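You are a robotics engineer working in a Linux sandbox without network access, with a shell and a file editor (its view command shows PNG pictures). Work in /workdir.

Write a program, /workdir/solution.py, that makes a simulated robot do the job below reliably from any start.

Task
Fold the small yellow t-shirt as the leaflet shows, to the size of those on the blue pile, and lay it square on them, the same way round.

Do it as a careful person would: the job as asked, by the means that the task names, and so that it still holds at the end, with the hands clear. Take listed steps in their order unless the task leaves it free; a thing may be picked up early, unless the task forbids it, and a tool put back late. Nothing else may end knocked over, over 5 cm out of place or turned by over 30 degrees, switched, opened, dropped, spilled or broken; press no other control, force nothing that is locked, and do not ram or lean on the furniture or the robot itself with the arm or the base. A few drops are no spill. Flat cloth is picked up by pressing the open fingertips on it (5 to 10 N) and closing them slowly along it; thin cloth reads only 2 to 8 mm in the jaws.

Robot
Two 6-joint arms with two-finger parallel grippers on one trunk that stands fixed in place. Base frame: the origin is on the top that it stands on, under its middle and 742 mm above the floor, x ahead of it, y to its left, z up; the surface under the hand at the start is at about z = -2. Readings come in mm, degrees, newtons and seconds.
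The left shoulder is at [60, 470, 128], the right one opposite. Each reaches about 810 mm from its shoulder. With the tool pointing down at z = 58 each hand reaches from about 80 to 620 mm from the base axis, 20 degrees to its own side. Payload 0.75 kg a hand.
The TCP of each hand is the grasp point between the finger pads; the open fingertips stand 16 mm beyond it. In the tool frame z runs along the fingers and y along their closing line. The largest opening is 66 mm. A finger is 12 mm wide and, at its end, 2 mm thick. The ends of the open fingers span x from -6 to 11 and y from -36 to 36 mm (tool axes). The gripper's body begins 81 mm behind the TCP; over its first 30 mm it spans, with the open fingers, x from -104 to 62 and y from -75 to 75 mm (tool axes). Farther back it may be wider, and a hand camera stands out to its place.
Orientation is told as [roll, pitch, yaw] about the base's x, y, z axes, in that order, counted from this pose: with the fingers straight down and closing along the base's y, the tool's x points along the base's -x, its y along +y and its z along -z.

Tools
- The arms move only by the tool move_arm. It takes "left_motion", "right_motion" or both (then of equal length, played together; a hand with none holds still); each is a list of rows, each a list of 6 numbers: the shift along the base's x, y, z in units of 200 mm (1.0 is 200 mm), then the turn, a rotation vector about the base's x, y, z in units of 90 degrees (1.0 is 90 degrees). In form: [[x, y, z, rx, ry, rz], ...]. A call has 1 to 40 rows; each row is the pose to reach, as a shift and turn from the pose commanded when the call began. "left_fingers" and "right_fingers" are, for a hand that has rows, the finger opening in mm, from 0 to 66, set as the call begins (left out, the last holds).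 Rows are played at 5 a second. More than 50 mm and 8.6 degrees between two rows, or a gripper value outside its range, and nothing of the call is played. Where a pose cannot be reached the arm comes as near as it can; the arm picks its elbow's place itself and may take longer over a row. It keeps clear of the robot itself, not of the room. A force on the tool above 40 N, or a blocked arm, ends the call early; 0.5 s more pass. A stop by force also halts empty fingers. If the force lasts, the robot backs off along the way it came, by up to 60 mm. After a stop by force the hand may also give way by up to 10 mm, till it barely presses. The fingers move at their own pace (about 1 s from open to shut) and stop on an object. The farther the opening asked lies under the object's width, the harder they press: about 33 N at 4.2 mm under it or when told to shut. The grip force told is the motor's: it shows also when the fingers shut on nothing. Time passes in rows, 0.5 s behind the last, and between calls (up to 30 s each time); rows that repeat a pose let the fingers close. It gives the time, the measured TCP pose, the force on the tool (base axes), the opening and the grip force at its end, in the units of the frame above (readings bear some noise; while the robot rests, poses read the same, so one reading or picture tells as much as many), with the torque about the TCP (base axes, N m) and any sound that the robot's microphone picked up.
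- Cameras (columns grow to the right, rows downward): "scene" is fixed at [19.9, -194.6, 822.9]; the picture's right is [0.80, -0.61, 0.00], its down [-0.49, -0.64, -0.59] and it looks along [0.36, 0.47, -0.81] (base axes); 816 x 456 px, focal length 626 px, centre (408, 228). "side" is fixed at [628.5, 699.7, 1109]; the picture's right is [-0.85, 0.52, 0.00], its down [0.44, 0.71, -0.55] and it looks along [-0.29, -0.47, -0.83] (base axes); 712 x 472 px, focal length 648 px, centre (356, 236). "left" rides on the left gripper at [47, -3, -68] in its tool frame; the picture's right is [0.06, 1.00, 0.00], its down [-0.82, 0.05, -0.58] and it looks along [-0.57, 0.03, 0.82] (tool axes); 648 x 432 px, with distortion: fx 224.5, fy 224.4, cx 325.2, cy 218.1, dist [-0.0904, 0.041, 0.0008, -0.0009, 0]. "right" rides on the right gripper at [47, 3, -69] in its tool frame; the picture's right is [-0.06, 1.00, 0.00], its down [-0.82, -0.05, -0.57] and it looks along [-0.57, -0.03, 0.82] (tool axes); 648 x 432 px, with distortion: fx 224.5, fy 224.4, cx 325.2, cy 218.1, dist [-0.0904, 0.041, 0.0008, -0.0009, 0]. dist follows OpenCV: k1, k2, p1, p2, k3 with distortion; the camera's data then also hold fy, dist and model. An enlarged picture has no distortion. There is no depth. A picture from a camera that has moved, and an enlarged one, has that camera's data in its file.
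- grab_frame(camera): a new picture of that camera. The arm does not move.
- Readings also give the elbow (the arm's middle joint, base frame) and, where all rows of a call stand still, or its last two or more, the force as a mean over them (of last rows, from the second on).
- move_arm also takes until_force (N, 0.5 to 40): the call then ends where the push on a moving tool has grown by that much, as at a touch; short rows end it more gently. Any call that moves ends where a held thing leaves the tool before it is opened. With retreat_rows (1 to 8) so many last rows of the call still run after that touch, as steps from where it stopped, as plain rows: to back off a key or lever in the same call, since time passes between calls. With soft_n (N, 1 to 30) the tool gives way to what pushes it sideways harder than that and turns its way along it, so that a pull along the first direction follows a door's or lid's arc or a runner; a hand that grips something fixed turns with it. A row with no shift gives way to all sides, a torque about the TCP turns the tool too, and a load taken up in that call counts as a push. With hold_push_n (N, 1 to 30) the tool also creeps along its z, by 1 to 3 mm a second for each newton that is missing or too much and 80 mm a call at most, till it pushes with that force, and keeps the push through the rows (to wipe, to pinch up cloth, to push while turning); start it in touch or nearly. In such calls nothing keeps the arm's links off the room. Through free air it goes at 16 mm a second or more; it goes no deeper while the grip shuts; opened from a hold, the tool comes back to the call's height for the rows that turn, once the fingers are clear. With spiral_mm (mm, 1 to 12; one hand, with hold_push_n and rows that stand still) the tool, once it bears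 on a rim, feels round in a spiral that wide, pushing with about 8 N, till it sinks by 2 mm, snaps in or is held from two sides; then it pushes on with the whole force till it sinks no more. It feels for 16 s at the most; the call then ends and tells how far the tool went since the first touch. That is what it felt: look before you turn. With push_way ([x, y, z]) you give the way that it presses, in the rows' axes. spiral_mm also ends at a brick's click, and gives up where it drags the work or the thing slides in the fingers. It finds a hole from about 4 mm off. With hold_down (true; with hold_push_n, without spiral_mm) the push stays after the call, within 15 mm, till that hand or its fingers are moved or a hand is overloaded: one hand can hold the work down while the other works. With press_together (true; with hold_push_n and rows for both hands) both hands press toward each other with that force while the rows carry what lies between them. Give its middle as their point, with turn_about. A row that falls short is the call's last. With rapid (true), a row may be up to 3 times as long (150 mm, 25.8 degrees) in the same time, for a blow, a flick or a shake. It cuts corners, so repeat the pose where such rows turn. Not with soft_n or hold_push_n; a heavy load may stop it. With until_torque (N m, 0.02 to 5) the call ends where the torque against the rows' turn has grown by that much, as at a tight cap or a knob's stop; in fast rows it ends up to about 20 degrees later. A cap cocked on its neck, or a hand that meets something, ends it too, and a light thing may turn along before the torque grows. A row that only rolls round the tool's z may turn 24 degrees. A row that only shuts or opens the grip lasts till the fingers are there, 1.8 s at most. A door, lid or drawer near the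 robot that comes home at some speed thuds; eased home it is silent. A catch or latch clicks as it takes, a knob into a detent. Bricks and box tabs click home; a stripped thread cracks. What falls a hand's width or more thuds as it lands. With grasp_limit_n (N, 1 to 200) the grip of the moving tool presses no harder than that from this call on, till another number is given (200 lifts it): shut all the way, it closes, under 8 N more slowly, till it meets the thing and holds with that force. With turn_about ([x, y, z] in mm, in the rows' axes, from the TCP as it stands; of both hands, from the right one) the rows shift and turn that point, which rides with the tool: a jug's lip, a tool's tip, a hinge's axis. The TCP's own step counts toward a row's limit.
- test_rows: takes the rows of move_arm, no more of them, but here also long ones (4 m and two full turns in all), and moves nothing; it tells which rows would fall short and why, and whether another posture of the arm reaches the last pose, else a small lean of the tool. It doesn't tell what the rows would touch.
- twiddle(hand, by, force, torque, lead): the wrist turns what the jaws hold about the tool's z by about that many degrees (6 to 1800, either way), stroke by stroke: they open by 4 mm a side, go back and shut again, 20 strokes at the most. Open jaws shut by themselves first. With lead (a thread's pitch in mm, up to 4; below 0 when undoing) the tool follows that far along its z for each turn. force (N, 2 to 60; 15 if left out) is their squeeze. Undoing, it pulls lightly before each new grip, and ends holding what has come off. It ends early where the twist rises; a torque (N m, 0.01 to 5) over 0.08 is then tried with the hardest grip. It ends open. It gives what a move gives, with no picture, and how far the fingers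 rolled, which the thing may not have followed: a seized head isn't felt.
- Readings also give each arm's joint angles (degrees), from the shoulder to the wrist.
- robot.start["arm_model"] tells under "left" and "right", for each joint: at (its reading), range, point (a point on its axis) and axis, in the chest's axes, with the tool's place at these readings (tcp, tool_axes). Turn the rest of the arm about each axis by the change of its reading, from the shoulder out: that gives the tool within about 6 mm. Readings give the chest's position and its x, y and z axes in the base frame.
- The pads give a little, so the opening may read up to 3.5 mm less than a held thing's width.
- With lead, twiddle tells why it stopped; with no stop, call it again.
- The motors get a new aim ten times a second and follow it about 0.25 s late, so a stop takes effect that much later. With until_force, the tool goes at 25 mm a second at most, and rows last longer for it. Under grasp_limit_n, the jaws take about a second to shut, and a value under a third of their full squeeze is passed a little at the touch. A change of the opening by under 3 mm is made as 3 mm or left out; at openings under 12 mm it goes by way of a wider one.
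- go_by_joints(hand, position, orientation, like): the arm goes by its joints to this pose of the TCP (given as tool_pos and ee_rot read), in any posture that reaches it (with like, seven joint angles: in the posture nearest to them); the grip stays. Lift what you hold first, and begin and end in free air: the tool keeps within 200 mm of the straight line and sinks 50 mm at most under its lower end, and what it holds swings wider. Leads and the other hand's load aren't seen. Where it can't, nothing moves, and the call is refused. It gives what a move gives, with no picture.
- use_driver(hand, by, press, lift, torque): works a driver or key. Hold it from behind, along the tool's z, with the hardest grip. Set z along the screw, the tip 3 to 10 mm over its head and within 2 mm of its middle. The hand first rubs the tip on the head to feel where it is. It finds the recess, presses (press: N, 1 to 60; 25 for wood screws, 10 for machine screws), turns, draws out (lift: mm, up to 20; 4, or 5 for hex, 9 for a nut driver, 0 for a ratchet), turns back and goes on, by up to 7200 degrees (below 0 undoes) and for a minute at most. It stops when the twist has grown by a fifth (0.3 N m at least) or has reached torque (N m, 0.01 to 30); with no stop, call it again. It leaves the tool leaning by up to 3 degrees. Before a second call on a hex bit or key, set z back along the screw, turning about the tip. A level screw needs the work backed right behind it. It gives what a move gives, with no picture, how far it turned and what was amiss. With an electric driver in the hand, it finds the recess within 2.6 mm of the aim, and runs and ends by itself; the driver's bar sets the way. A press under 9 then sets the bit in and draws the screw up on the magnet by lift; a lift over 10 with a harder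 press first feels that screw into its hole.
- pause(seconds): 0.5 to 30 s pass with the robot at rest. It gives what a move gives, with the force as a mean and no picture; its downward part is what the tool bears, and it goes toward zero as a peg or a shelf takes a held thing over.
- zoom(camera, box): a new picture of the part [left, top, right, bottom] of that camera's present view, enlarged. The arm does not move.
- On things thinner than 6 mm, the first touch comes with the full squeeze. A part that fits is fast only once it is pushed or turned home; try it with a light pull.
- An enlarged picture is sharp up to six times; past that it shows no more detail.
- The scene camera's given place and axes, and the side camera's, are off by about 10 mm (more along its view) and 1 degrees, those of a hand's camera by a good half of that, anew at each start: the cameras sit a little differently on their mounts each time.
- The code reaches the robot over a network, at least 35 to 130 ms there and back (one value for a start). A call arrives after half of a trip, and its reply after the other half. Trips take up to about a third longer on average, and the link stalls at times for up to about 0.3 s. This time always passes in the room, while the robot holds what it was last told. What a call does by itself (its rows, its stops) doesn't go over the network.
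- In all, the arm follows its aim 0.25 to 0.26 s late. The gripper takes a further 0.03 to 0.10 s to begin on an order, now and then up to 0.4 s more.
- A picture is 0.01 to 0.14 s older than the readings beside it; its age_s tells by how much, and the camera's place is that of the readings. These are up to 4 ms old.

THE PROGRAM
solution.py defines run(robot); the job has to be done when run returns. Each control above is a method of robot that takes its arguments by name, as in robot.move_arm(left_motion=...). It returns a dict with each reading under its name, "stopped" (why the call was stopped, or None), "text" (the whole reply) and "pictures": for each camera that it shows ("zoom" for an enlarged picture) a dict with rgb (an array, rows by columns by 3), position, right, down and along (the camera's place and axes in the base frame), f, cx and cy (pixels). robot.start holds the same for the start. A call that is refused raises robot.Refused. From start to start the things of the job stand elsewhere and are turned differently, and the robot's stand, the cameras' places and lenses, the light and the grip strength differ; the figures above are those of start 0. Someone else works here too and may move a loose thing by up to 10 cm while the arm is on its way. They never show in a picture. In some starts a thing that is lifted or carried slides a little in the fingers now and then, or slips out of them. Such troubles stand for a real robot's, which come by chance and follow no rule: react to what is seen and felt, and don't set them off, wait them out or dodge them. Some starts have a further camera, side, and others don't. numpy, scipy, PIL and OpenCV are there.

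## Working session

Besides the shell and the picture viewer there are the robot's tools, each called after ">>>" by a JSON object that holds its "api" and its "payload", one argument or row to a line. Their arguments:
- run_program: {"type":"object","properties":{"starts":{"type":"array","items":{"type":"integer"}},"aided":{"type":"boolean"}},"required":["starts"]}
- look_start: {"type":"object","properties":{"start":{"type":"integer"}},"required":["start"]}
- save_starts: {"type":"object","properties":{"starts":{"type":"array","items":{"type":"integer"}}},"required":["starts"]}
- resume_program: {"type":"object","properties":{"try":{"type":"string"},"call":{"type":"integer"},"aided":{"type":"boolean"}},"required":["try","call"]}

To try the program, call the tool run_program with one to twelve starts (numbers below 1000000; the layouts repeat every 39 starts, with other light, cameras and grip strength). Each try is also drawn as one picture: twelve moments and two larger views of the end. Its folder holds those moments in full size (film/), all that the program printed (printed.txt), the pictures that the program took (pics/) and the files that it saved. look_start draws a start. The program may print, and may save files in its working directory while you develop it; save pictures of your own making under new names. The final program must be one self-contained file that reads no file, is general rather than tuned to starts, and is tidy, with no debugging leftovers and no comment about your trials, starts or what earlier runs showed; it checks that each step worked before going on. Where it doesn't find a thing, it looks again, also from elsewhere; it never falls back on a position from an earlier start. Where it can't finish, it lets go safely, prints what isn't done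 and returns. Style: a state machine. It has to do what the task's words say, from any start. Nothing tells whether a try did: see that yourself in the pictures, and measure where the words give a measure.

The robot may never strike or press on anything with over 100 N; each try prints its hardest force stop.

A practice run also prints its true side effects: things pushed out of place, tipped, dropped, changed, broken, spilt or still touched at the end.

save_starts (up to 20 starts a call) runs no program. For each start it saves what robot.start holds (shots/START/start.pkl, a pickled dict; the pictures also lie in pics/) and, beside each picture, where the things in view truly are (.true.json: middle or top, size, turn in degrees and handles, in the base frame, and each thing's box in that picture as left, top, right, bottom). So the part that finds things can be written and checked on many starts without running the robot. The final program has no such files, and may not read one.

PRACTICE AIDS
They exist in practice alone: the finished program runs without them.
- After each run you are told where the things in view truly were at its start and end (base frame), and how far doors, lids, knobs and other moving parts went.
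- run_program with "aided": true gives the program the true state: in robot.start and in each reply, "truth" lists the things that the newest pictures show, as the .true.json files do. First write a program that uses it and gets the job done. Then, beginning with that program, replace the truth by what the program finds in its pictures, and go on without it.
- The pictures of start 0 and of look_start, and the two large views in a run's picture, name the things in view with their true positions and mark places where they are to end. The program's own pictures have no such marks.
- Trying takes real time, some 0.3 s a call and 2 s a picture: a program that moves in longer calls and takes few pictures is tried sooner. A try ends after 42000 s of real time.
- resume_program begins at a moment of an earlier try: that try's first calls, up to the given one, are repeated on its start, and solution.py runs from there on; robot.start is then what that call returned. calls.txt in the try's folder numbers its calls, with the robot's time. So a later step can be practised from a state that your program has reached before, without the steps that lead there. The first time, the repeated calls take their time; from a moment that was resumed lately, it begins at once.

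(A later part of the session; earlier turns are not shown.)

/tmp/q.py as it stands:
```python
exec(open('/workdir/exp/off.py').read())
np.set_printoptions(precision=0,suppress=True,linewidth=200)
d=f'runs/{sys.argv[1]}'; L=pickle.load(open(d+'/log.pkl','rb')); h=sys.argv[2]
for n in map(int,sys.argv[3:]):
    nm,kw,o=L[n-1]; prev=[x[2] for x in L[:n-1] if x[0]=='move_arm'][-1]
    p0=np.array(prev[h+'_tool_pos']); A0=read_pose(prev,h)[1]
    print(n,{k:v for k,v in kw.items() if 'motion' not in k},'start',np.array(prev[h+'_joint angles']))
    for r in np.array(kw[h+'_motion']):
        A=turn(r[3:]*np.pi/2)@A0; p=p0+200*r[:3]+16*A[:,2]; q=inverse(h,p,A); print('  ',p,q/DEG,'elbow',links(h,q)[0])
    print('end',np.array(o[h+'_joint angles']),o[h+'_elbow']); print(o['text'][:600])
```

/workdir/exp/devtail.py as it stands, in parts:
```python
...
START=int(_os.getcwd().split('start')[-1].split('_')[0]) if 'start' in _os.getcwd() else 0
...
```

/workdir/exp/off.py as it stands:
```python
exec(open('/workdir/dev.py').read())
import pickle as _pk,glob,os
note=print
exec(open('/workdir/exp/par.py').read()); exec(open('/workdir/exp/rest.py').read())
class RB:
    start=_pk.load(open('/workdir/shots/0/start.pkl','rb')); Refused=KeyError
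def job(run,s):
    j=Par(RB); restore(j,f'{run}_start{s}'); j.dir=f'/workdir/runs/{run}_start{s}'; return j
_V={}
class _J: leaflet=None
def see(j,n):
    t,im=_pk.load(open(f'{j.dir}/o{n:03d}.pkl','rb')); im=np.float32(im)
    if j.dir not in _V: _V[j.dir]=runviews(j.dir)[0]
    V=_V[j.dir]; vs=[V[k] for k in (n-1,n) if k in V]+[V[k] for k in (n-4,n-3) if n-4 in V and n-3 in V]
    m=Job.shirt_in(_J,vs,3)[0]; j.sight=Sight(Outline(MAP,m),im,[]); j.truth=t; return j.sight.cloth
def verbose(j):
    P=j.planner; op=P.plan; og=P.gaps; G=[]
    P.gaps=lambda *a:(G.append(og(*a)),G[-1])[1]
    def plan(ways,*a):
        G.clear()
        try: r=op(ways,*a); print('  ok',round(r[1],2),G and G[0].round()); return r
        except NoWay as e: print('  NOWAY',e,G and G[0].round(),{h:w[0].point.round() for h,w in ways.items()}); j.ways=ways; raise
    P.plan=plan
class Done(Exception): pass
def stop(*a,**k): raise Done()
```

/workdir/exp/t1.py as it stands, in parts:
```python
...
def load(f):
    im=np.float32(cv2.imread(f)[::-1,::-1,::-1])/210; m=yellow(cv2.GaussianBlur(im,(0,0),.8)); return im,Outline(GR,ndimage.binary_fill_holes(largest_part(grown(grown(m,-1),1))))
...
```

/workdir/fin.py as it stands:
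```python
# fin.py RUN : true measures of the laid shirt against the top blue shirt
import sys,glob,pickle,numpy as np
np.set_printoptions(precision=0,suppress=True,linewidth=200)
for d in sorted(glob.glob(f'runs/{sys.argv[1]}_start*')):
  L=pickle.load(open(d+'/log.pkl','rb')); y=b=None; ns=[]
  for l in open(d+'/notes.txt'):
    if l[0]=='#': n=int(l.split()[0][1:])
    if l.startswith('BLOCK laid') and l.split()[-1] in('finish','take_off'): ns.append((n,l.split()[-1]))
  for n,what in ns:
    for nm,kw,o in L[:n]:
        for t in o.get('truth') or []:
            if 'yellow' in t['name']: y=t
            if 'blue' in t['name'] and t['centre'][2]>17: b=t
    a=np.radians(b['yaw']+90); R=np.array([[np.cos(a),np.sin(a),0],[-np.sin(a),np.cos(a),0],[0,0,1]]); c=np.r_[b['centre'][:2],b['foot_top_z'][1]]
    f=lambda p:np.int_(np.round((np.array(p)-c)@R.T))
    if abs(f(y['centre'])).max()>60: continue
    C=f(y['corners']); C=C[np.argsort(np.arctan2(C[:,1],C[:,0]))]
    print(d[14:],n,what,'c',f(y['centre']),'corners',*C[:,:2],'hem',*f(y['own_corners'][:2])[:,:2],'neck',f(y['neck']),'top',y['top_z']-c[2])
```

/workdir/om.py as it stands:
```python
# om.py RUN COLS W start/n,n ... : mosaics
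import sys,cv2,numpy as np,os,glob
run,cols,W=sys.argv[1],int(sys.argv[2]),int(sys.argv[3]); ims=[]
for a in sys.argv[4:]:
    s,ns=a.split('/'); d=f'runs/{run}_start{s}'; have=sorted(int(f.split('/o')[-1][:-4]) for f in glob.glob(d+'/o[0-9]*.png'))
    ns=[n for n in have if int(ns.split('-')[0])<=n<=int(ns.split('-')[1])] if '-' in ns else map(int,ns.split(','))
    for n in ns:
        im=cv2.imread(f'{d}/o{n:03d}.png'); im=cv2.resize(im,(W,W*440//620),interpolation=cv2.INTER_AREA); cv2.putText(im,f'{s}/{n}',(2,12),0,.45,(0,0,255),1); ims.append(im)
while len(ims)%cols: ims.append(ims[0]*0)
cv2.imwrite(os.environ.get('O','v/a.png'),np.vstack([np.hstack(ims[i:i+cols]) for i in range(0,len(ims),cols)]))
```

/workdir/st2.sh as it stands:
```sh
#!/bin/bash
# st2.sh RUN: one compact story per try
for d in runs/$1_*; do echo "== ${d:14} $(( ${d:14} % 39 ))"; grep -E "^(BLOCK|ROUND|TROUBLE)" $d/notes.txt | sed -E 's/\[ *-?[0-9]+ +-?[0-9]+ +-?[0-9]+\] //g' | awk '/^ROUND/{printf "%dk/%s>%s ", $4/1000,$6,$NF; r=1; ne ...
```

```bash
cd /workdir; ./st2.sh 026 2>&1 | cut -c1-900; python3 fin.py 026 2>&1 | tail -30 | cut -c1-200
```

```text
== 1521 0
30k/0.0>rope 62k/0.0>ends 92k/0.53>ends 108k/0.97>hem 137k/0.97>fold_side 
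   packet [315 147] 175.0 [232 169  12   3] assess
39k/0.95>rope 47k/0.0>rope 54k/0.1>rope 60k/0.44>ends 86k/0.0>ends 107k/0.98>hem 129k/0.99>turn_over 68k/0.53>ends 57k/0.6>hem 94k/0.91>hem 114k/0.98>sleeves 114k/0.88>hem 122k/0.9>hem 123k/0.93>sleeves 116k/0.9>hem 134k/0.97>fold_side 
   packet [311 150] -176.8 [231 181   3   5] carry_to_pile
   laid [4 0] -1.2 [207 195   3   4] collar 10 [58] uncurl
   laid [3 0] -2.1 [212 196   2   4] collar 2 [39] square_up
   laid [2 0] -2.6 [210 192   3   4] collar 4 [42] square_up
   laid [ 1 -1] -2.5 [211 192   3   5] collar 4 [44] finish
== 1523 2
30k/0.0>rope 45k/0.0>ends 95k/0.79>hem 124k/0.91>hem 136k/0.9>fold_side 
   packet [206 -12] -6.9 [229 179   9   4] assess
40k/0.92>rope 46k/0.01>rope 48k/0.47>rope 56k/0.0>ends 97k/0.5>ends 101k/0.94>hem 139k/0.94>fold_side 
   packet [204 -14] -13.0 [228 177   3   4] carry_to_pile
   laid [ 2 -9] 1.5 [212 183   1   2] collar -2 [52] uncurl
   laid [ 3 -7] 0.4 [212 183   2   3] collar 4 [43] finish
== 1524 3
28k/0.0>rope 65k/0.11>ends 96k/0.27>ends 106k/0.94>hem 138k/0.88>fold_side 
   packet [301 138] 178.8 [221 169   7   3] carry_to_pile
   laid [  0 -10] 3.5 [214 177   1   4] collar -4 [42] uncurl
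   laid [ 0 -6] 1.2 [213 177   2   3] collar -18 [41] finish
   TROUBLE finish the leaflet is not back in its place 
   TROUBLE finish the leaflet is not found 
   TROUBLE finish the leaflet is not found 
== 1528 7
29k/0.0>rope 62k/0.0>ends 100k/0.33>ends 112k/0.97>hem 137k/0.98>fold_side 
   packet [324 173] -173.4 [222 185   5   4] carry_to_pile
   laid [ 5 -2] 2.5 [201 191   7   8] collar -2 [58] uncurl
   laid [ 5 -1] 2.8 [203 193   7   8] collar -4 [54] take_off
66k/0.0>ends 81k/0.75>hem 53k/0.72>ends 54k/0.8>hem 61k/0.89>ends 52k/0.0>rope 44k/0.0>ends 98k/0.52>ends 81k/0.51>ends 57k/0.51>rope 55k/0.37>ends 78k/0.41>ends 54k/0.67>hem 77k/0.81>ends 61k/0.72>hem 126k/0.94>turn_over 70k/0.9>finish 
== 1529 8
29k/0.0>rope 62k/0.0>ends 100k/0.6>ends 104k/0.96>hem 135k/0.97>fold_side 
   packet [313 173] 180.0 [229 178   3   3] carry_to_pile
   laid [4 3] 0.4 [212 186   1   4] collar 12 [41] uncurl
   laid [3 2] 1.1 [217 187   1   4] collar 10 [38] finish
== 1530 9
31k/0.0>rope 57k/0.0>ends 106k/0.98>hem 135k/0.96>fold_side 
   packet [ 197 -111] -4.0 [225 178  13   8] assess
37k/0.92>rope 36k/0.58>rope 64k/0.06>ends 74k/0.69>hem 130k/0.99>turn_over 66k/0.42>ends 85k/0.05>ends 88k/0.78>hem 116k/0.95>hem 
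   TROUBLE hem the left hand did not get there 
117k/0.94>sleeves 126k/0.99>fold_side 
   packet [197 -83] -10.0 [219 182   7  10] carry_to_pile
   laid [ 3 -4] -0.6 [208 186   6   7] collar 44 [46] uncurl
   laid [ 3 -3] -1.9 [212 186   6   7] collar 44 [44] take_off
48k/0.0>ends 82k/0.69>hem 119k/0.94>hem 130k/0.97>fold_side 
   packet [176 -97] -8.9 [216 173   2   3] carry_to_pile
   laid [ 0 -7] 2.1 [211 183   9   9] collar 28 [49] uncurl
   laid [ 1 -5] -0.3 [208 180   7   7] collar 36 [38] take_off
28k/0.0>finish 
== 1536 15
29k/0.0>rope 59k/0.0>ends 92k/0.39>ends 101k/0.98>hem 130k/0.94>hem 
   TROUBLE hem the left hand did not get there 
54k/0.0>ends 81k/0.74>hem 110k/0.68>rope 51k/0.0>ends 85k/0.73>ends 103k/0.93>hem 131k/0.94>fold_side 
   TROUBLE fold_hem the arms can do it in none of the ways ['  File "solution.py", line 1975, in fold_hem', '    ~~~~~~~~~~~~~~^^^^^^
61k/0.0>ends 67k/0.62>hem 116k/0.88>hem 121k/0.99>sleeves 103k/0.94>hem 
   TROUBLE hem the left hand did not get there 
54k/0.86>ends 80k/0.5>ends 50k/0.38>rope 49k/0.31>ends 95k/0.91>hem 128k/0.92>hem 118k/0.91>sleeves 120k/0.88>hem 120k/0.92>finish 
== 1548 27
30k/0.0>rope 58k/0.0>ends 91k/0.34>ends 104k/0.94>hem 137k/0.91>assess 139k/0.95>fold_side 
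   packet [311 142] 178.9 [232 183   5   5] carry_to_pile
   laid [  4 -10] 5.1 [211 187   2   5] collar -10 [45] uncurl
   laid [  3 -10] 4.8 [214 188   1   5] collar -8 [41] square_up
   laid [ 4 -5] 3.4 [211 185   5  11] collar -4 [42] square_up
   laid [ 1 -1] 1.0 [209 184   4  10] collar -4 [46] finish
== 1550 29
30k/0.0>rope 40k/0.61>rope 44k/0.0>ends 100k/0.98>hem 140k/0.97>turn_over 54k/0.1>ends 91k/0.53>ends 83k/0.81>hem 117k/0.91>hem 116k/0.89>sleeves 117k/0.95>hem 130k/0.97>fold_side 68k/0.0>ends 65k/0.47>ends 72k/0.32>ends 53k/0.0>rope 52k/0.02>ends 99k/0.91>hem 140k/0.94>turn_over 62k/0.52>ends 82k/0.43>ends 106k/0.92>hem 134k/0.96>fold_side 
   packet [230 -43] -11.0 [229 180   3   2] carry_to_pile
   laid [  9 -10] 3.0 [211 187   3   5] collar -2 [49] uncurl
   laid [  9 -11] 3.0 [212 188   3   4] collar -2 [41] square_up
   laid [4 6] -3.0 [212 183   3   6] collar -2 [45] square_up
   laid [2 1] -1.5 [212 183   2   4] collar -12 [48] finish
== 1552 31
29k/0.0>rope 65k/0.0>ends 94k/0.28>ends 106k/0.99>hem 136k/0.97>fold_side 
   TROUBLE fold_hem the arms can do it in none of the ways ['  File "solution.py", line 1975, in fold_hem', '    ~~~~~~~~~~~~~~^^^^^^
72k/0.0>ends 60k/0.04>rope 46k/0.0>ends 93k/0.77>turn_over 61k/0.0>ends 99k/0.22>ends 84k/0.13>ends 57k/0.68>hem 110k/0.94>hem 129k/0.95>assess 131k/0.94>fold_side 
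   packet [315 168] -179.6 [217 178   3   6] carry_to_pile
   laid [13 -6] 2.5 [205 189   5   8] collar 0 [54] uncurl
   laid [15 -5] 2.3 [208 190   7   8] collar -18 [52] square_up
   laid [ 3 -3] 1.7 [215 188   4  17] collar -6 [52] finish
== 1555 34
29k/0.0>rope 55k/0.0>ends 89k/0.96>hem 
   TROUBLE hem out of the left hand's reach ['  File "solution.py", line 1795, in hem', '           ~~~~~~~~~~~~~^^^^^^
61k/0.0>ends 79k/0.71>hem 103k/0.81>hem 107k/0.91>sleeves 102k/0.97>hem 118k/0.91>hem 118k/0.98>sleeves 106k/0.9>hem 127k/0.96>fold_side 
   packet [193 -99] -1.4 [222 191   4  17] carry_to_pile
   laid [-1 -9] 3.7 [217 196   5   9] collar 26 [47] uncurl
   laid [-1 -5] 1.3 [217 195   5  10] collar 40 [47] take_off
41k/0.59>rope 68k/0.0>ends 71k/0.71>hem 129k/0.86>turn_over 69k/0.0>ends 87k/0.19>ends 82k/0.61>hem 
   TROUBLE hem out of the left hand's reach ['  File "solution.py", line 1795, in hem', '           ~~~~~~~~~~~~~^^^^^^
56k/0.0>ends 88k/0.69>rope 52k/0.0>ends 109k/0.99>hem 135k/0.98>finish 
== 1558 37
29k/0.0>rope 54k/0.0>ends 108k/0.97>hem 142k/0.94>fold_side 
   packet [231 -14] -21.7 [251 185   3  22] assess
41k/0.89>rope 58k/0.0>ends 63k/0.47>ends 106k/0.78>turn_over 51k/0.0>ends 88k/0.47>ends 107k/0.99>hem 139k/0.97>turn_over 44k/0.0>ends 96k/0.63>ends 103k/0.9>hem 137k/0.94>fold_side 
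   packet [244  12] 3.6 [231 171  18  12] assess
38k/0.94>rope 74k/0.47>ends 65k/0.68>hem 127k/0.98>hem 125k/0.98>sleeves 108k/0.98>hem 137k/0.98>finish 
1521 627 finish c [-8 -7 13] corners [-100  -92] [ 99 -93] [94 92] [-98  84] hem [97 39] [ 87 -38] neck [79  1 24] top 40.0
1523 388 finish c [ -5 -12  12] corners [ -93 -107] [ 94 -98] [87 84] [-106   67] hem [81 66] [ 86 -40] neck [89  1  6] top 36.0
1524 213 finish c [-9 -5 14] corners [ -97 -100] [102 -73] [88 90] [-117   65] hem [87 28] [ 79 -17] neck [85  5  6] top 38.0
1528 259 take_off c [-11  -4  15] corners [-103  -91] [105 -89] [85 95] [-92  84] hem [89 27] [ 99 -37] neck [86  6  7] top 45.0
1529 208 finish c [-4  4 12] corners [-103  -84] [ 93 -86] [98 97] [-95  99] hem [98 40] [ 80 -24] neck [102  12   6] top 32.0
1530 367 take_off c [-10  -5  14] corners [-90 -96] [112 -83] [84 93] [-105   69] hem [90 52] [ 99 -42] neck [80 41 19] top 39.0
1530 508 take_off c [-9 -1 14] corners [-105  -91] [ 96 -85] [85 92] [-104   74] hem [88 74] [ 79 -73] neck [90 30 16] top 33.0
1548 247 finish c [-6  6 14] corners [-98 -74] [ 95 -83] [ 88 103] [-109   76] hem [92 56] [ 61 -58] neck [95  6 13] top 41.0
1550 483 finish c [-6  2 12] corners [-102  -78] [104 -79] [94 85] [-98  92] hem [81 14] [ 92 -25] neck [ 90 -10  17] top 40.0
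1552 471 finish c [-10   0  15] corners [-104  -83] [116 -80] [92 88] [-89  85] hem [94 35] [103 -33] neck [ 76 -15  15] top 45.0
1555 350 take_off c [-20  -6  15] corners [ -93 -103] [ 96 -86] [77 82] [-116   77] hem [69 88] [103 -49] neck [79 26 22] top 42.0
```

```bash
cd /workdir && for s in 1530 1536 1555; do grep -B7 "TROUBLE lay_by_hem" runs/026_start$s/notes.txt | cut -c1-330; grep "^places" runs/026_start$s/notes.txt | tail -1 | cut -c1-400; done
```

```text
#252 pic left
#253 pic right
  truth own [[16, -212, -7], [55, 25, 4], [395, 35, 0], [278, -287, -7]] neck [438.0, -170.0, -6.0] open 0.79 top 28.0 {}
ROUND 13 area 116739 like 0.95 len [420.6 212.8] print False -> lay_by_hem
#254 442.3s/4672 rows 7 l:[53 23 47] F[ 0.5 -1.7  1.6] w31.7/0 r:[  34 -241   35] F[-0.1  0.3  1.5] w32.0/0 
#255 443.1s/4673 rows 4 l:[53 24 44] F[ 0.3 -0.5  1.1] w31.7/0 r:[  33 -235   15] F[-1.   1.3  1.5] w32.0/0 
   !! left hand out of reach, approached as far as the arm can: row 1 (row 1: the arm would meet the robot's body; short by 24.0 mm and 0.0 degrees)
TROUBLE lay_by_hem the left hand did not get there 
places {'rope': (array([ 324., -160.]), 0, np.float64(0.9)), 'spread': (array([ 360., -160.]), 170, np.float64(9.5)), 'flat': (array([  48., -100.]), -10, np.float64(4.2))} level {'left': np.float64(-8.012812440312672), 'right': np.float64(-7.627121800226149)} pile [193.9 185.3] 205 [214.2 175.8   2.9   4.4  27.7] leaflet None
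#129 177.1s/1550 rows 7 l:[445 264  40] F[ 0.1 -0.2  1.3] w32.1/0 r:[432 -28  41] F[0.3 0.4 1.4] w32.1/0 
#130 178.6s/1562 rows 4 l:[453 259   0] F[-0.3  0.6  3. ] w32.1/0 r:[434 -19   3] F[ 0.3 -0.1 10.5] w31.8/0 
#131 179.4s/1573 rows 1 l:[455 258   0] F[-0.8  1.5  8.6] w32.1/0 
#132 185.0s/1668 rows 1 l:[452 257   0] F[ 4.5 -2.7  7.9] w2.4/27 r:[430 -19   2] F[3.  4.8 6.4] w3.9/6 
#133 188.5s/1739 rows 14 l:[ -1 287 463] F[ 1.  -1.9  1.9] w2.4/27 r:[  3   0 463] F[0.5 5.6 5.4] w3.9/5 
#134 189.9s/1760 rows 21 l:[-23 286 463] F[ 0.1 -1.7  1.3] w2.4/27 r:[-30  -9 466] F[ 0.7 -1.9 -4.3] w3.9/5 
   !! left hand out of reach, approached as far as the arm can: row 2 (row 2: joint 5 at its end (1 is at the shoulder); short by 8.0 mm and 2.0 degrees)
TROUBLE lay_by_hem the left hand did not get there 
--
ROUND 17 area 103268 like 0.94 len [310.2 247.8] print False -> lay_by_hem
#415 601.6s/5847 rows 8 l:[444 265  37] F[ 0.4 -0.6  0.2] w31.5/0 r:[411 -33  40] F[0.8 1.6 0.3] w32.1/0 
#416 603.0s/5857 rows 4 l:[448 258   0] F[-1.6  0.5  9.4] w31.5/0 r:[421 -21   2] F[ 1.8  3.5 12.8] w31.8/0 
#417 608.6s/5948 rows 1 l:[444 257  -1] F[ 0.7 -2.   6.3] w4.8/4 r:[419 -22   2] F[-2.7 -3.2  3.5] w3.0/27 
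#418 612.2s/6001 rows 14 l:[  7 285 472] F[ 0.5 -1.5  2.2] w4.2/4 r:[  6   8 460] F[0.  5.6 5.4] w3.0/27 
#419 613.3s/6013 rows 20 l:[-16 290 470] F[ 1.2 -1.4  1.5] w4.2/3 r:[-24  -6 470] F[ 1.  -2.9 -5.7] w3.0/27 
   !! left hand out of reach, approached as far as the arm can: row 1 (row 1: joint 5 at its end (1 is at the shoulder); short by 7.0 mm and 0.0 degrees)
TROUBLE lay_by_hem the left hand did not get there 
places {'rope': (array([240., 224.]), 150, np.float64(2.2)), 'spread': (array([156., 152.]), -10, np.float64(14.0)), 'flat': (array([444., 140.]), 180, np.float64(4.3))} level {'left': np.float64(-3.7494926740462233), 'right': np.float64(-3.9667420682252725)} pile [ 268.2 -184.2] -30 [216.2 177.8   4.8   5.6  28.6] leaflet (array([470.6, 237.9]), -5)
#71 95.3s/745 rows 10 l:[200  14  46] F[ 1.1 -0.5  0.4] w32.1/0 r:[ 207 -246   48] F[0.4 0.3 1.1] w31.8/0 
#72 96.7s/788 rows 4 l:[201   7   3] F[0.  0.  3.5] w31.8/0 r:[ 210 -242    7] F[-0.3  1.   1.9] w31.8/0 
#73 97.5s/802 rows 1 l:[202   7   2] F[ 0.   0.5 10.6] w31.5/0 r:[ 211 -242    6] F[ 0.4 -0.1  2.1] w31.8/0 
#74 98.3s/816 rows 1 r:[ 210 -242    4] F[0.6 0.9 2.8] w31.8/0 
#75 99.2s/831 rows 1 r:[ 211 -241    3] F[ 0.5 -0.5  6. ] w31.8/0 
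#76 104.8s/970 rows 1 l:[203   8   2] F[-0.7 -0.3  6.1] w3.9/7 r:[ 209 -243    2] F[0.3 2.2 6.5] w3.6/26 
#77 108.4s/1032 rows 15 l:[508 -53 451] F[-2.  -1.2 -0.7] w3.9/7 r:[ 464 -319  463] F[-2.9  2.9 -5.6] w3.6/26 
TROUBLE lay_by_hem out of the left hand's reach ['  File "solution.py", line 1795, in lay_by_hem', '           ~~~~~~~~~~~~~^^^^^^^^^^^^^^^^^^^^^^^^^^', '    self.hands.go(self.hands.plan_on(by_hand(stops)), step=60)', '  File "solution.py", line 1083, in plan_on', '           ~~~~~~~~~~~~~~~~~^^^^^^^^^^^^^^^^^^^^^^^^^^^^^^^^^^^
--
#459 pic right
  truth own [[218, -52, 6], [423, 113, 6], [260, -166, 12], [312, -373, 7]] neck [444.0, -349.0, 8.0] open 0.58 top 23.0 {}
ROUND 19 area 82829 like 0.61 len [426.9 148.1] print False -> lay_by_hem
#460 715.4s/7438 rows 9 l:[423 105  44] F[ 0.7 -0.9  1.5] w31.5/0 r:[221 -59  41] F[0.4 0.6 1.1] w32.1/0 
#461 716.8s/7452 rows 4 l:[429  97   2] F[ 0.6 -0.8  9.6] w31.5/0 r:[225 -51   2] F[-0.3  1.4  7. ] w32.1/0 
#462 722.4s/7553 rows 1 l:[424  96   3] F[-0.1  0.9  5.8] w3.3/26 r:[226 -51   2] F[ 0.3 -0.4  6.5] w3.3/11 
#463 726.0s/7587 rows 15 l:[513 -47 464] F[-2.  -1.   0.8] w3.0/26 r:[ 473 -319  455] F[1.6 1.5 2.6] w3.0/9 
TROUBLE lay_by_hem out of the left hand's reach ['  File "solution.py", line 1795, in lay_by_hem', '           ~~~~~~~~~~~~~^^^^^^^^^^^^^^^^^^^^^^^^^^', '    self.hands.go(self.hands.plan_on(by_hand(stops)), step=60)', '  File "solution.py", line 1083, in plan_on', '           ~~~~~~~~~~~~~~~~~^^^^^^^^^^^^^^^^^^^^^^^^^^^^^^^^^^^
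places {'rope': (array([ 252., -220.]), 38, np.float64(2.2)), 'spread': (array([ 456., -136.]), 185, np.float64(9.4)), 'flat': (array([  48., -100.]), -15, np.float64(1.9))} level {'left': np.float64(0.3071510604937089), 'right': np.float64(0.5505049580317234)} pile [256.2 143. ] 181 [217.5 179.9   5.3   5.4  35.5] leaflet None
```

```bash
cd /workdir && python3 /tmp/q.py 026_start1536 left 133 134 | cut -c1-200 | grep -v "^left_\|^right_\|^chest"; python3 -c "
import pickle,numpy as np
np.set_printoptions(precision=1,suppress=True)
print(pickle.load(open('runs/026_start1536/cal.pkl','rb'))[0]['left'][:6]*57.3)"
```

```text
133 {'rapid': True} start [ 28.  17.   0. 113.   4.  30.  -7.]
   [452. 256.  36.] [-28.  27.  95.  -2.  44.   5.] elbow [181. 406. 402.]
   [447. 260.  78.] [-28.  25.  88.  -1.  58.   4.] elbow [172. 410. 406.]
   [436. 259. 124.] [-29.  20.  85.  -1.  66.   3.] elbow [153. 419. 415.]
   [421. 262. 171.] [-30.  16.  82.  -0.  73.   1.] elbow [133. 428. 422.]
   [396. 262. 206.] [-32.  11.  80.   0.  79.  -1.] elbow [111. 438. 428.]
   [369. 265. 240.] [-34.   7.  79.   1.  85.  -3.] elbow [ 90. 450. 432.]
   [335. 267. 270.] [-31.   2.  79.  -8.  90.  -3.] elbow [ 68. 465. 434.]
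   [299. 268. 302.] [-29.  -3.  79. -17.  95.  -3.] elbow [ 45. 478. 433.]
   [257. 270. 331.] [-26.  -9.  81. -26.  99.  -6.] elbow [ 17. 491. 430.]
   [213. 272. 360.] [-23. -15.  83. -35. 103.  -9.] elbow [-12. 501. 424.]
   [163. 272. 388.] [-22. -19.  83. -46. 109. -14.] elbow [-31. 506. 418.]
   [114. 278. 415.] [-20. -23.  84. -57. 116. -19.] elbow [-50. 510. 411.]
   [ 57. 279. 444.] [-15. -32.  91. -72. 115. -26.] elbow [-97. 511. 387.]
   [  1. 282. 466.] [ -9. -42.  97. -88. 116. -33.] elbow [-141.  502.  356.]
end [  5. -53.   0. 109.  90. 120.  33.] [-144.9, 488.0, 354.9]
time: 188.5
left joints allow
134 {'rapid': True} start [  5. -53.   0. 109.  90. 120.  33.]
   [-16. 289. 462.] [  9. -46.  99. -99. 128. -39.] elbow [-156.  437.  342.]
   [-31. 288. 458.] [ 114.  -48.   99.  103.  132. -147.] elbow [153. 262. 332.]
   [ -4. 289. 438.] [  7. -47. 105. -94. 127. -32.] elbow [-161.  444.  338.]
   [ 16. 289. 412.] [ -1. -44. 110. -86. 122. -22.] elbow [-153.  476.  347.]
   [ 39. 285. 387.] [ -3. -44. 109. -75. 117.  -8.] elbow [-154.  483.  347.]
   [ 63. 288. 364.] [ -5. -45. 109. -65. 112.   5.] elbow [-154.  490.  346.]
   [ 89. 290. 343.] [-14. -33. 106. -57. 112.   6.] elbow [-104.  510.  383.]
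   [111. 289. 317.] [-20. -22. 104. -50. 114.   6.] elbow [-49. 510. 411.]
   [134. 290. 293.] [-26. -17. 101. -41. 112.  13.] elbow [-22. 509. 420.]
   [159. 290. 269.] [-31. -12.  98. -31. 109.  20.] elbow [  5. 502. 427.]
   [182. 289. 243.] [-34. -11.  99. -23. 103.  19.] elbow [ 13. 501. 429.]
   [206. 290. 220.] [-37.  -9. 100. -15.  96.  19.] elbow [ 20. 500. 430.]
   [230. 288. 196.] [-33.  -7. 102. -16.  90.  17.] elbow [ 31. 489. 432.]
   [253. 289. 172.] [-30.  -4. 104. -16.  84.  14.] elbow [ 42. 480. 433.]
   [277. 288. 149.] [-28.   1. 104. -16.  81.  17.] elbow [ 66. 467. 434.]
   [300. 289. 123.] [-26.   6. 103. -16.  77.  21.] elbow [ 91. 455. 432.]
   [325. 288. 101.] [-24.  12. 101. -16.  73.  23.] elbow [118. 444. 427.]
   [348. 289.  75.] [-22.  18. 100. -17.  70.  26.] elbow [146. 435. 419.]
   [371. 292.  48.] [-25.  21.  99.  -8.  64.  19.] elbow [161. 422. 413.]
   [395. 291.  26.] [-28.  25.  98.   1.  58.  13.] elbow [175. 408. 405.]
   [425. 290.  10.] [-25.  26. 101.  -4.  44.  19.] elbow [181. 414. 403.]
end [ -8. -58.   0. 110.  99. 127.  41.] [-163.1, 439.1, 335.9]
time: 189.9
left hand out of reach, approached as far as the arm can: row 2 (row 2: joint 5 at its end (1 is at the shoulder); short by 8.0 mm and 2.0 degrees)
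[-0.5  0.1 -0.1  0.3 -1.6  2. ]
```

```bash
cd /workdir && cat > seq.sh <<'E'
#!/bin/bash
# seq.sh RUN START FROM TO: picture numbers of rounds
awk -v s=$2 -v a=$3 -v b=$4 'BEGIN{printf "%s/",s} /^#[0-9]+ pic/{n=substr($1,2)} /^ROUND/{if($2>=a&&$2<=b){printf "%s%s",c,n;c=","}} END{printf " "}' runs/$1_start$2/notes.txt
E
chmod +x seq.sh; python3 om.py 026 6 330 $(./seq.sh 026 1521 11 22) $(./seq.sh 026 1536 4 5) $(./seq.sh 026 1536 11 12) $(./seq.sh 026 1536 14 17) $(./seq.sh 026 1536 22 26) $(./seq.sh 026 1555 5 12)
```

```text
(no output)
```

View /workdir/v/a.png

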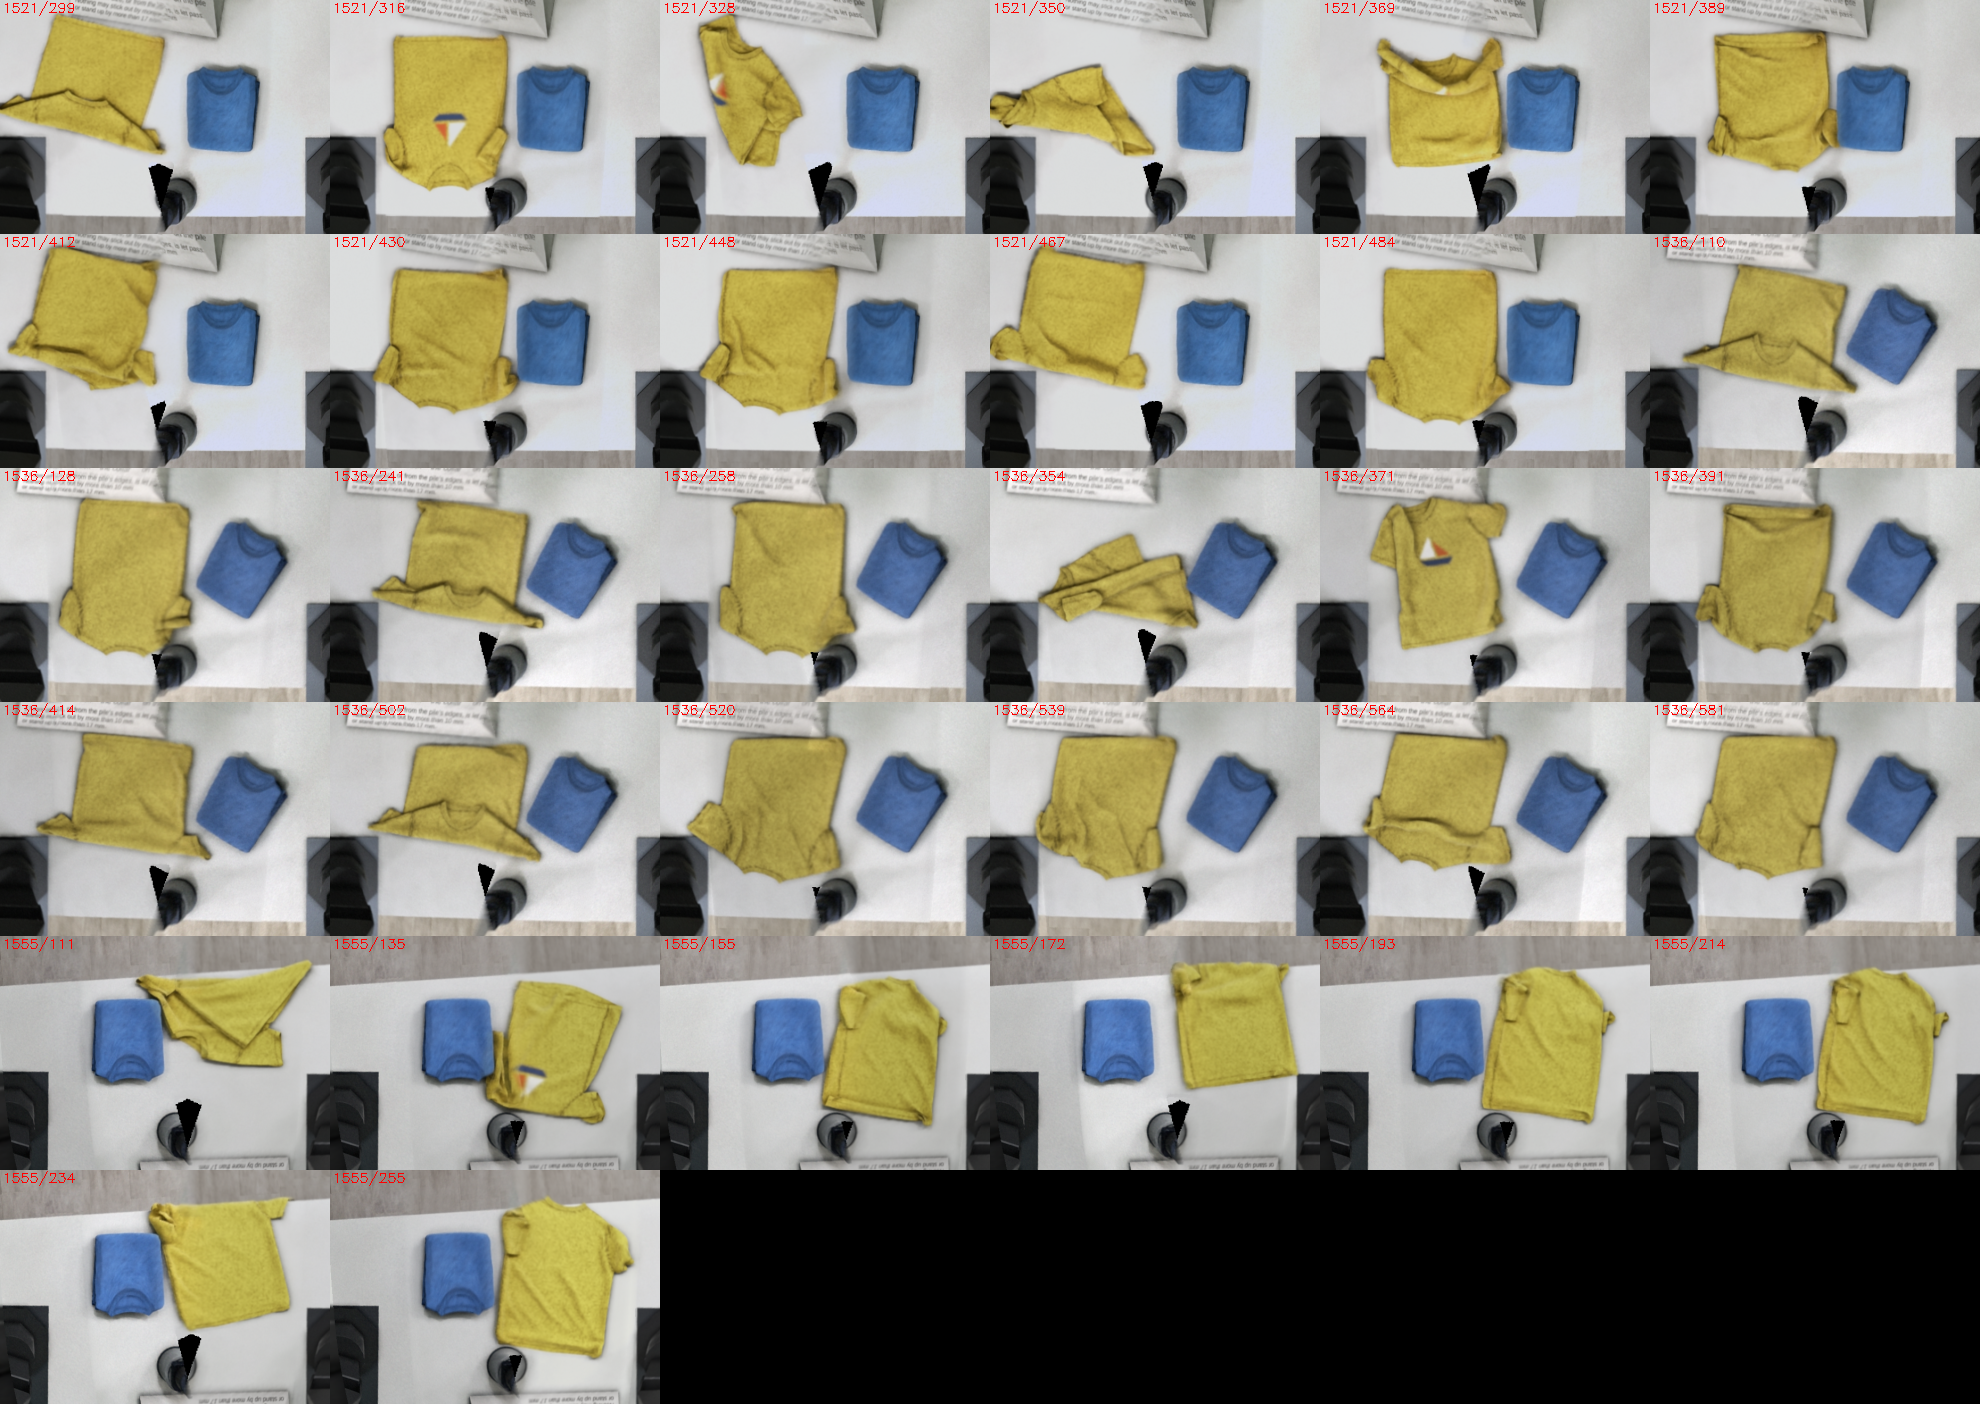

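```bash
cd /workdir && cat > fseq.sh <<'E'
#!/bin/bash
# fseq.sh RUN START K: pictures of the K-th folding (flat, side 1, side 2, packet)
awk -v s=$2 -v K=$3 '/^#[0-9]+ pic/{n=substr($1,2)} /^ROUND/{if(k==K&&!d){d=1; if(!p)p=n} if($NF=="fold_side"){k++; if(k==K)f=n}} /^NOTE side/{if(k==K&&!d){ if($0~/side \[ ?-?1\]/){if(!a)a=n; a2=n} else {if(!b)b=n; b2=n}}} /BLOCK packet/{if(k==K&&!d)p=n} END{printf "%s/%s,%s,%s,%s,%s,%s ",s,f,a?a:f,a2?a2:f,b?b:f,b2?b2:f,p?p:f}' runs/$1_start$2/notes.txt
E
chmod +x fseq.sh; python3 om.py 026 6 330 $(./fseq.sh 026 1521 1) $(./fseq.sh 026 1523 1) $(./fseq.sh 026 1530 1) $(./fseq.sh 026 1558 1) $(./fseq.sh 026 1558 2) $(./fseq.sh 026 1550 1)
```

```text
(no output)
```

View /workdir/v/a.png

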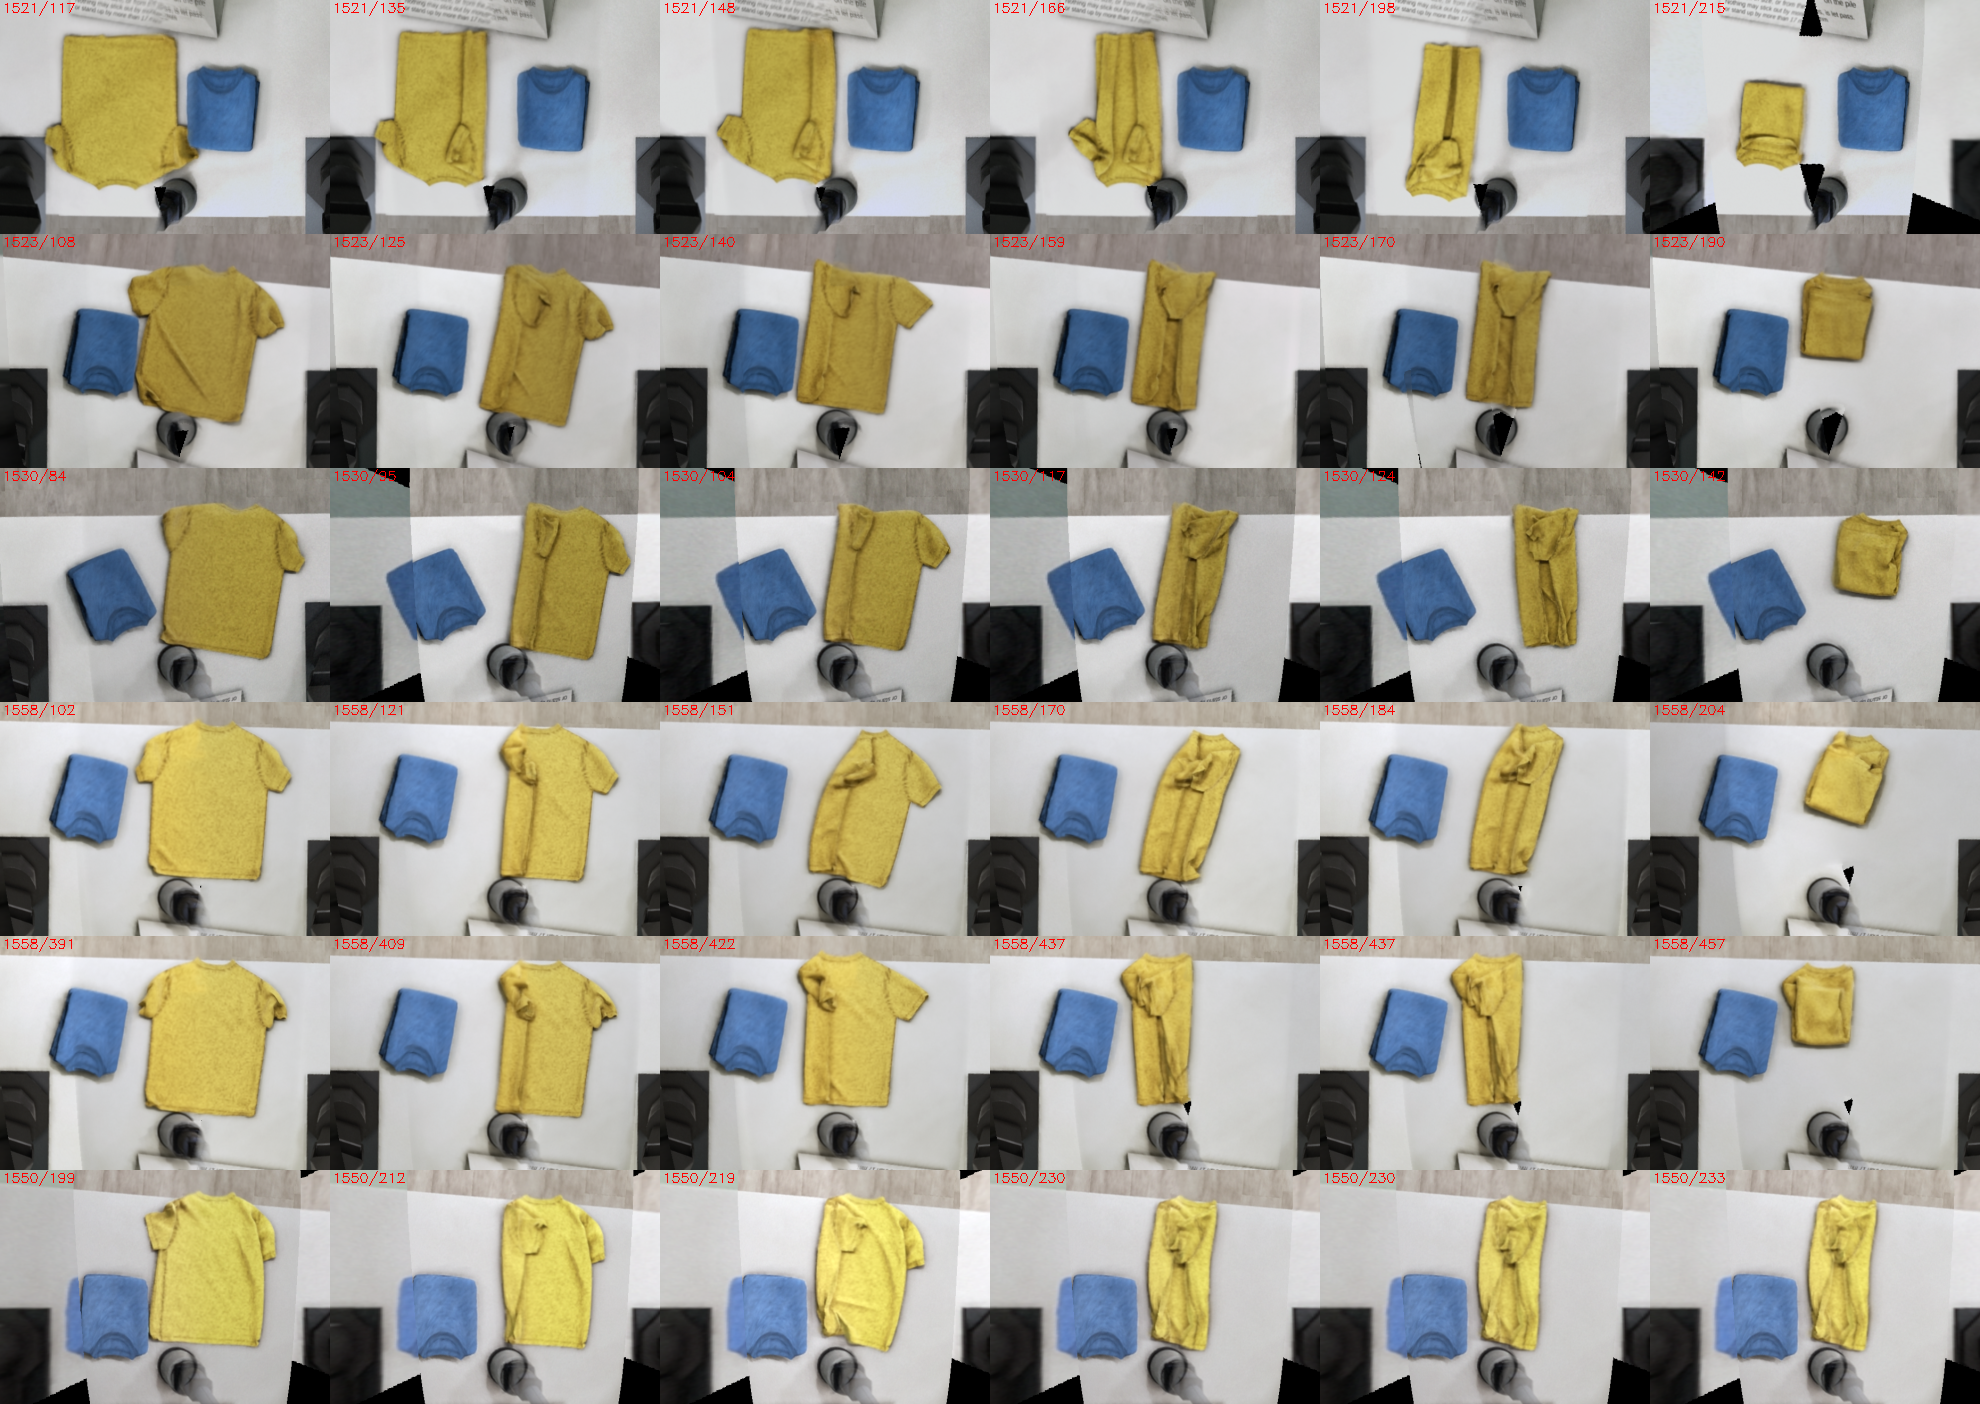

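```bash
cd /workdir && cat folds.py | head -50; python3 folds.py 025 026 >/dev/null 2>&1; ls -la /tmp/folds*.pkl
```

```text
# folds.py RUN..: for each side fold: grips in the true frame, and the half widths that came of it
exec(open('/workdir/exp/off.py').read())
def edge(c,F,side,us):
    u,v=F.local(c.rim).T
    return np.array([(side*v[abs(u-x)<8]).max(initial=0) for x in us])
def frame(c,t,angle,side,half):
    """through the neck, and half from the edge opposite to side at the hem"""
    F=Frame(t['neck'][:2],angle)
    for _ in range(4): F=Frame(F.origin,F.angle+side*(edge(c,F,-side,[-360])[0]-half)/360)
    return Frame(F.place((-415,0)),F.angle)
US=(45,130,220,300,370); rows=[]; D=[]
for run in sys.argv[1:]:
  for d in sorted(glob.glob(f'runs/{run}_*')):
    L=pickle.load(open(d+'/log.pkl','rb'))
    if not os.path.exists(d+'/cal.pkl'): continue
    e=pickle.load(open(d+'/cal.pkl','rb'))[0]; ns=sorted(int(f[-7:-4]) for f in glob.glob(d+'/o*.pkl')); n=0; fl=[]
    for l in open(d+'/notes.txt'):
        if l[0]=='#': n=int(l.split()[0][1:])
        if l.startswith('ROUND') and 'fold_side' in l: fl.append(n)
    class j: dir=d
    for f in fl:
        k=ns.index(f); done=0; half=158
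        for a,b in zip(ns[k:k+5],ns[k+1:k+6]):
            c0=see(j,a); t0=j.truth; c1=see(j,b); t1=j.truth; P=[]
            for nm,kw,o in L[a:b]:
                if nm=='move_arm' and all(o[h+'_gripper_width']<12 for h in HANDS): P.append([forward(h,inverse(h,*read_pose(o,h))+e[h][:6]) for h in HANDS]); w=[o[h+'_gripper_width'] for h in HANDS]
            if not P or done==2: continue
            ang=bearing(np.array(t0['neck'][:2])-np.mean(t0['own_corners'][:2],0)[:2]); side=np.sign(Frame(t0['neck'][:2],ang).local([p for p,A in P[0]])[:,1].sum())
            F=frame(c0,t0,ang,side,half); G=frame(c1,t1,F.angle,side,half); o=np.argsort([F.local(p)[0] for p,A in P[0]])
            jaw=lambda A:int(side*wrap(2*(bearing(A[:,1])-F.angle-np.pi/2))/2/DEG)
            r=edge(c1,G,side,US); half=edge(c1,G,side,[55])[0]; done+=1
            tx=' '.join('%s(%3d %3d j%3d)>(%3d %3d j%3d z%2d) w%.1f'%('LR'[i],*(F.local(P[0][i][0])*[1,side]),jaw(P[0][i][1]),*(F.local(P[-1][i][0])*[1,side]),jaw(P[-1][i][1]),P[-1][i][0][2]-P[0][i][0][2],w[i]) for i in o)
            cor=[(X.local(t['own_corners'][:2])*[1,side]) for X,t in((F,t0),(G,t1))]; i=cor[0][:,1].argmax(); sl=(F.local(t0['own_corners'][2:])*[1,side]); 
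            D.append(dict(run=run,s=d[-4:],done=done,mir=F.along[0]>0,r=r,slid=(-side*F.local(G.origin)[1],-side*F.local(t1['neck'])[1]),H=[dict(h=i,g=F.local(P[0][i][0])*[1,side],l=F.local(P[-1][i][0])*[1,side],j=jaw(P[0][i][1]),z=P[-1][i][0][2]-P[0][i][0][2],reach=norm(P[0][i][0][:2]-SHOULDER[HANDS[i]][:2]),tow=-side*F.across@unit(SHOULDER[HANDS[i]][:2]-P[0][i][0][:2]),lean=-side*F.across@P[-1][i][1][:2,2],lean0=-side*F.across@P[0][i][1][:2,2],l1=F.local(P[1][i][0])*[1,side],z1=P[1][i][0][2]-P[0][i][0][2],w=w[i]) for i in o]))
            rows.append((done,'%d %s/%3d %s tip %3d corner %3d>%3d slid %2d %2d'%(done,d[-4:],a,tx,sl[:,1].max(),cor[0][i,1],cor[1][i,1],-side*F.local(G.origin)[1],-side*F.local(t1['neck'])[1]),np.int_(r)))
for r in sorted(rows,key=lambda r:r[0]): print(*r[1:])
pickle.dump(D,open('/tmp/folds.pkl','wb'))
-rw-r--r-- 1 agent agent 58911 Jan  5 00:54 /tmp/folds.pkl
-rw-r--r-- 1 agent agent 51139 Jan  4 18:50 /tmp/folds_old.pkl
```

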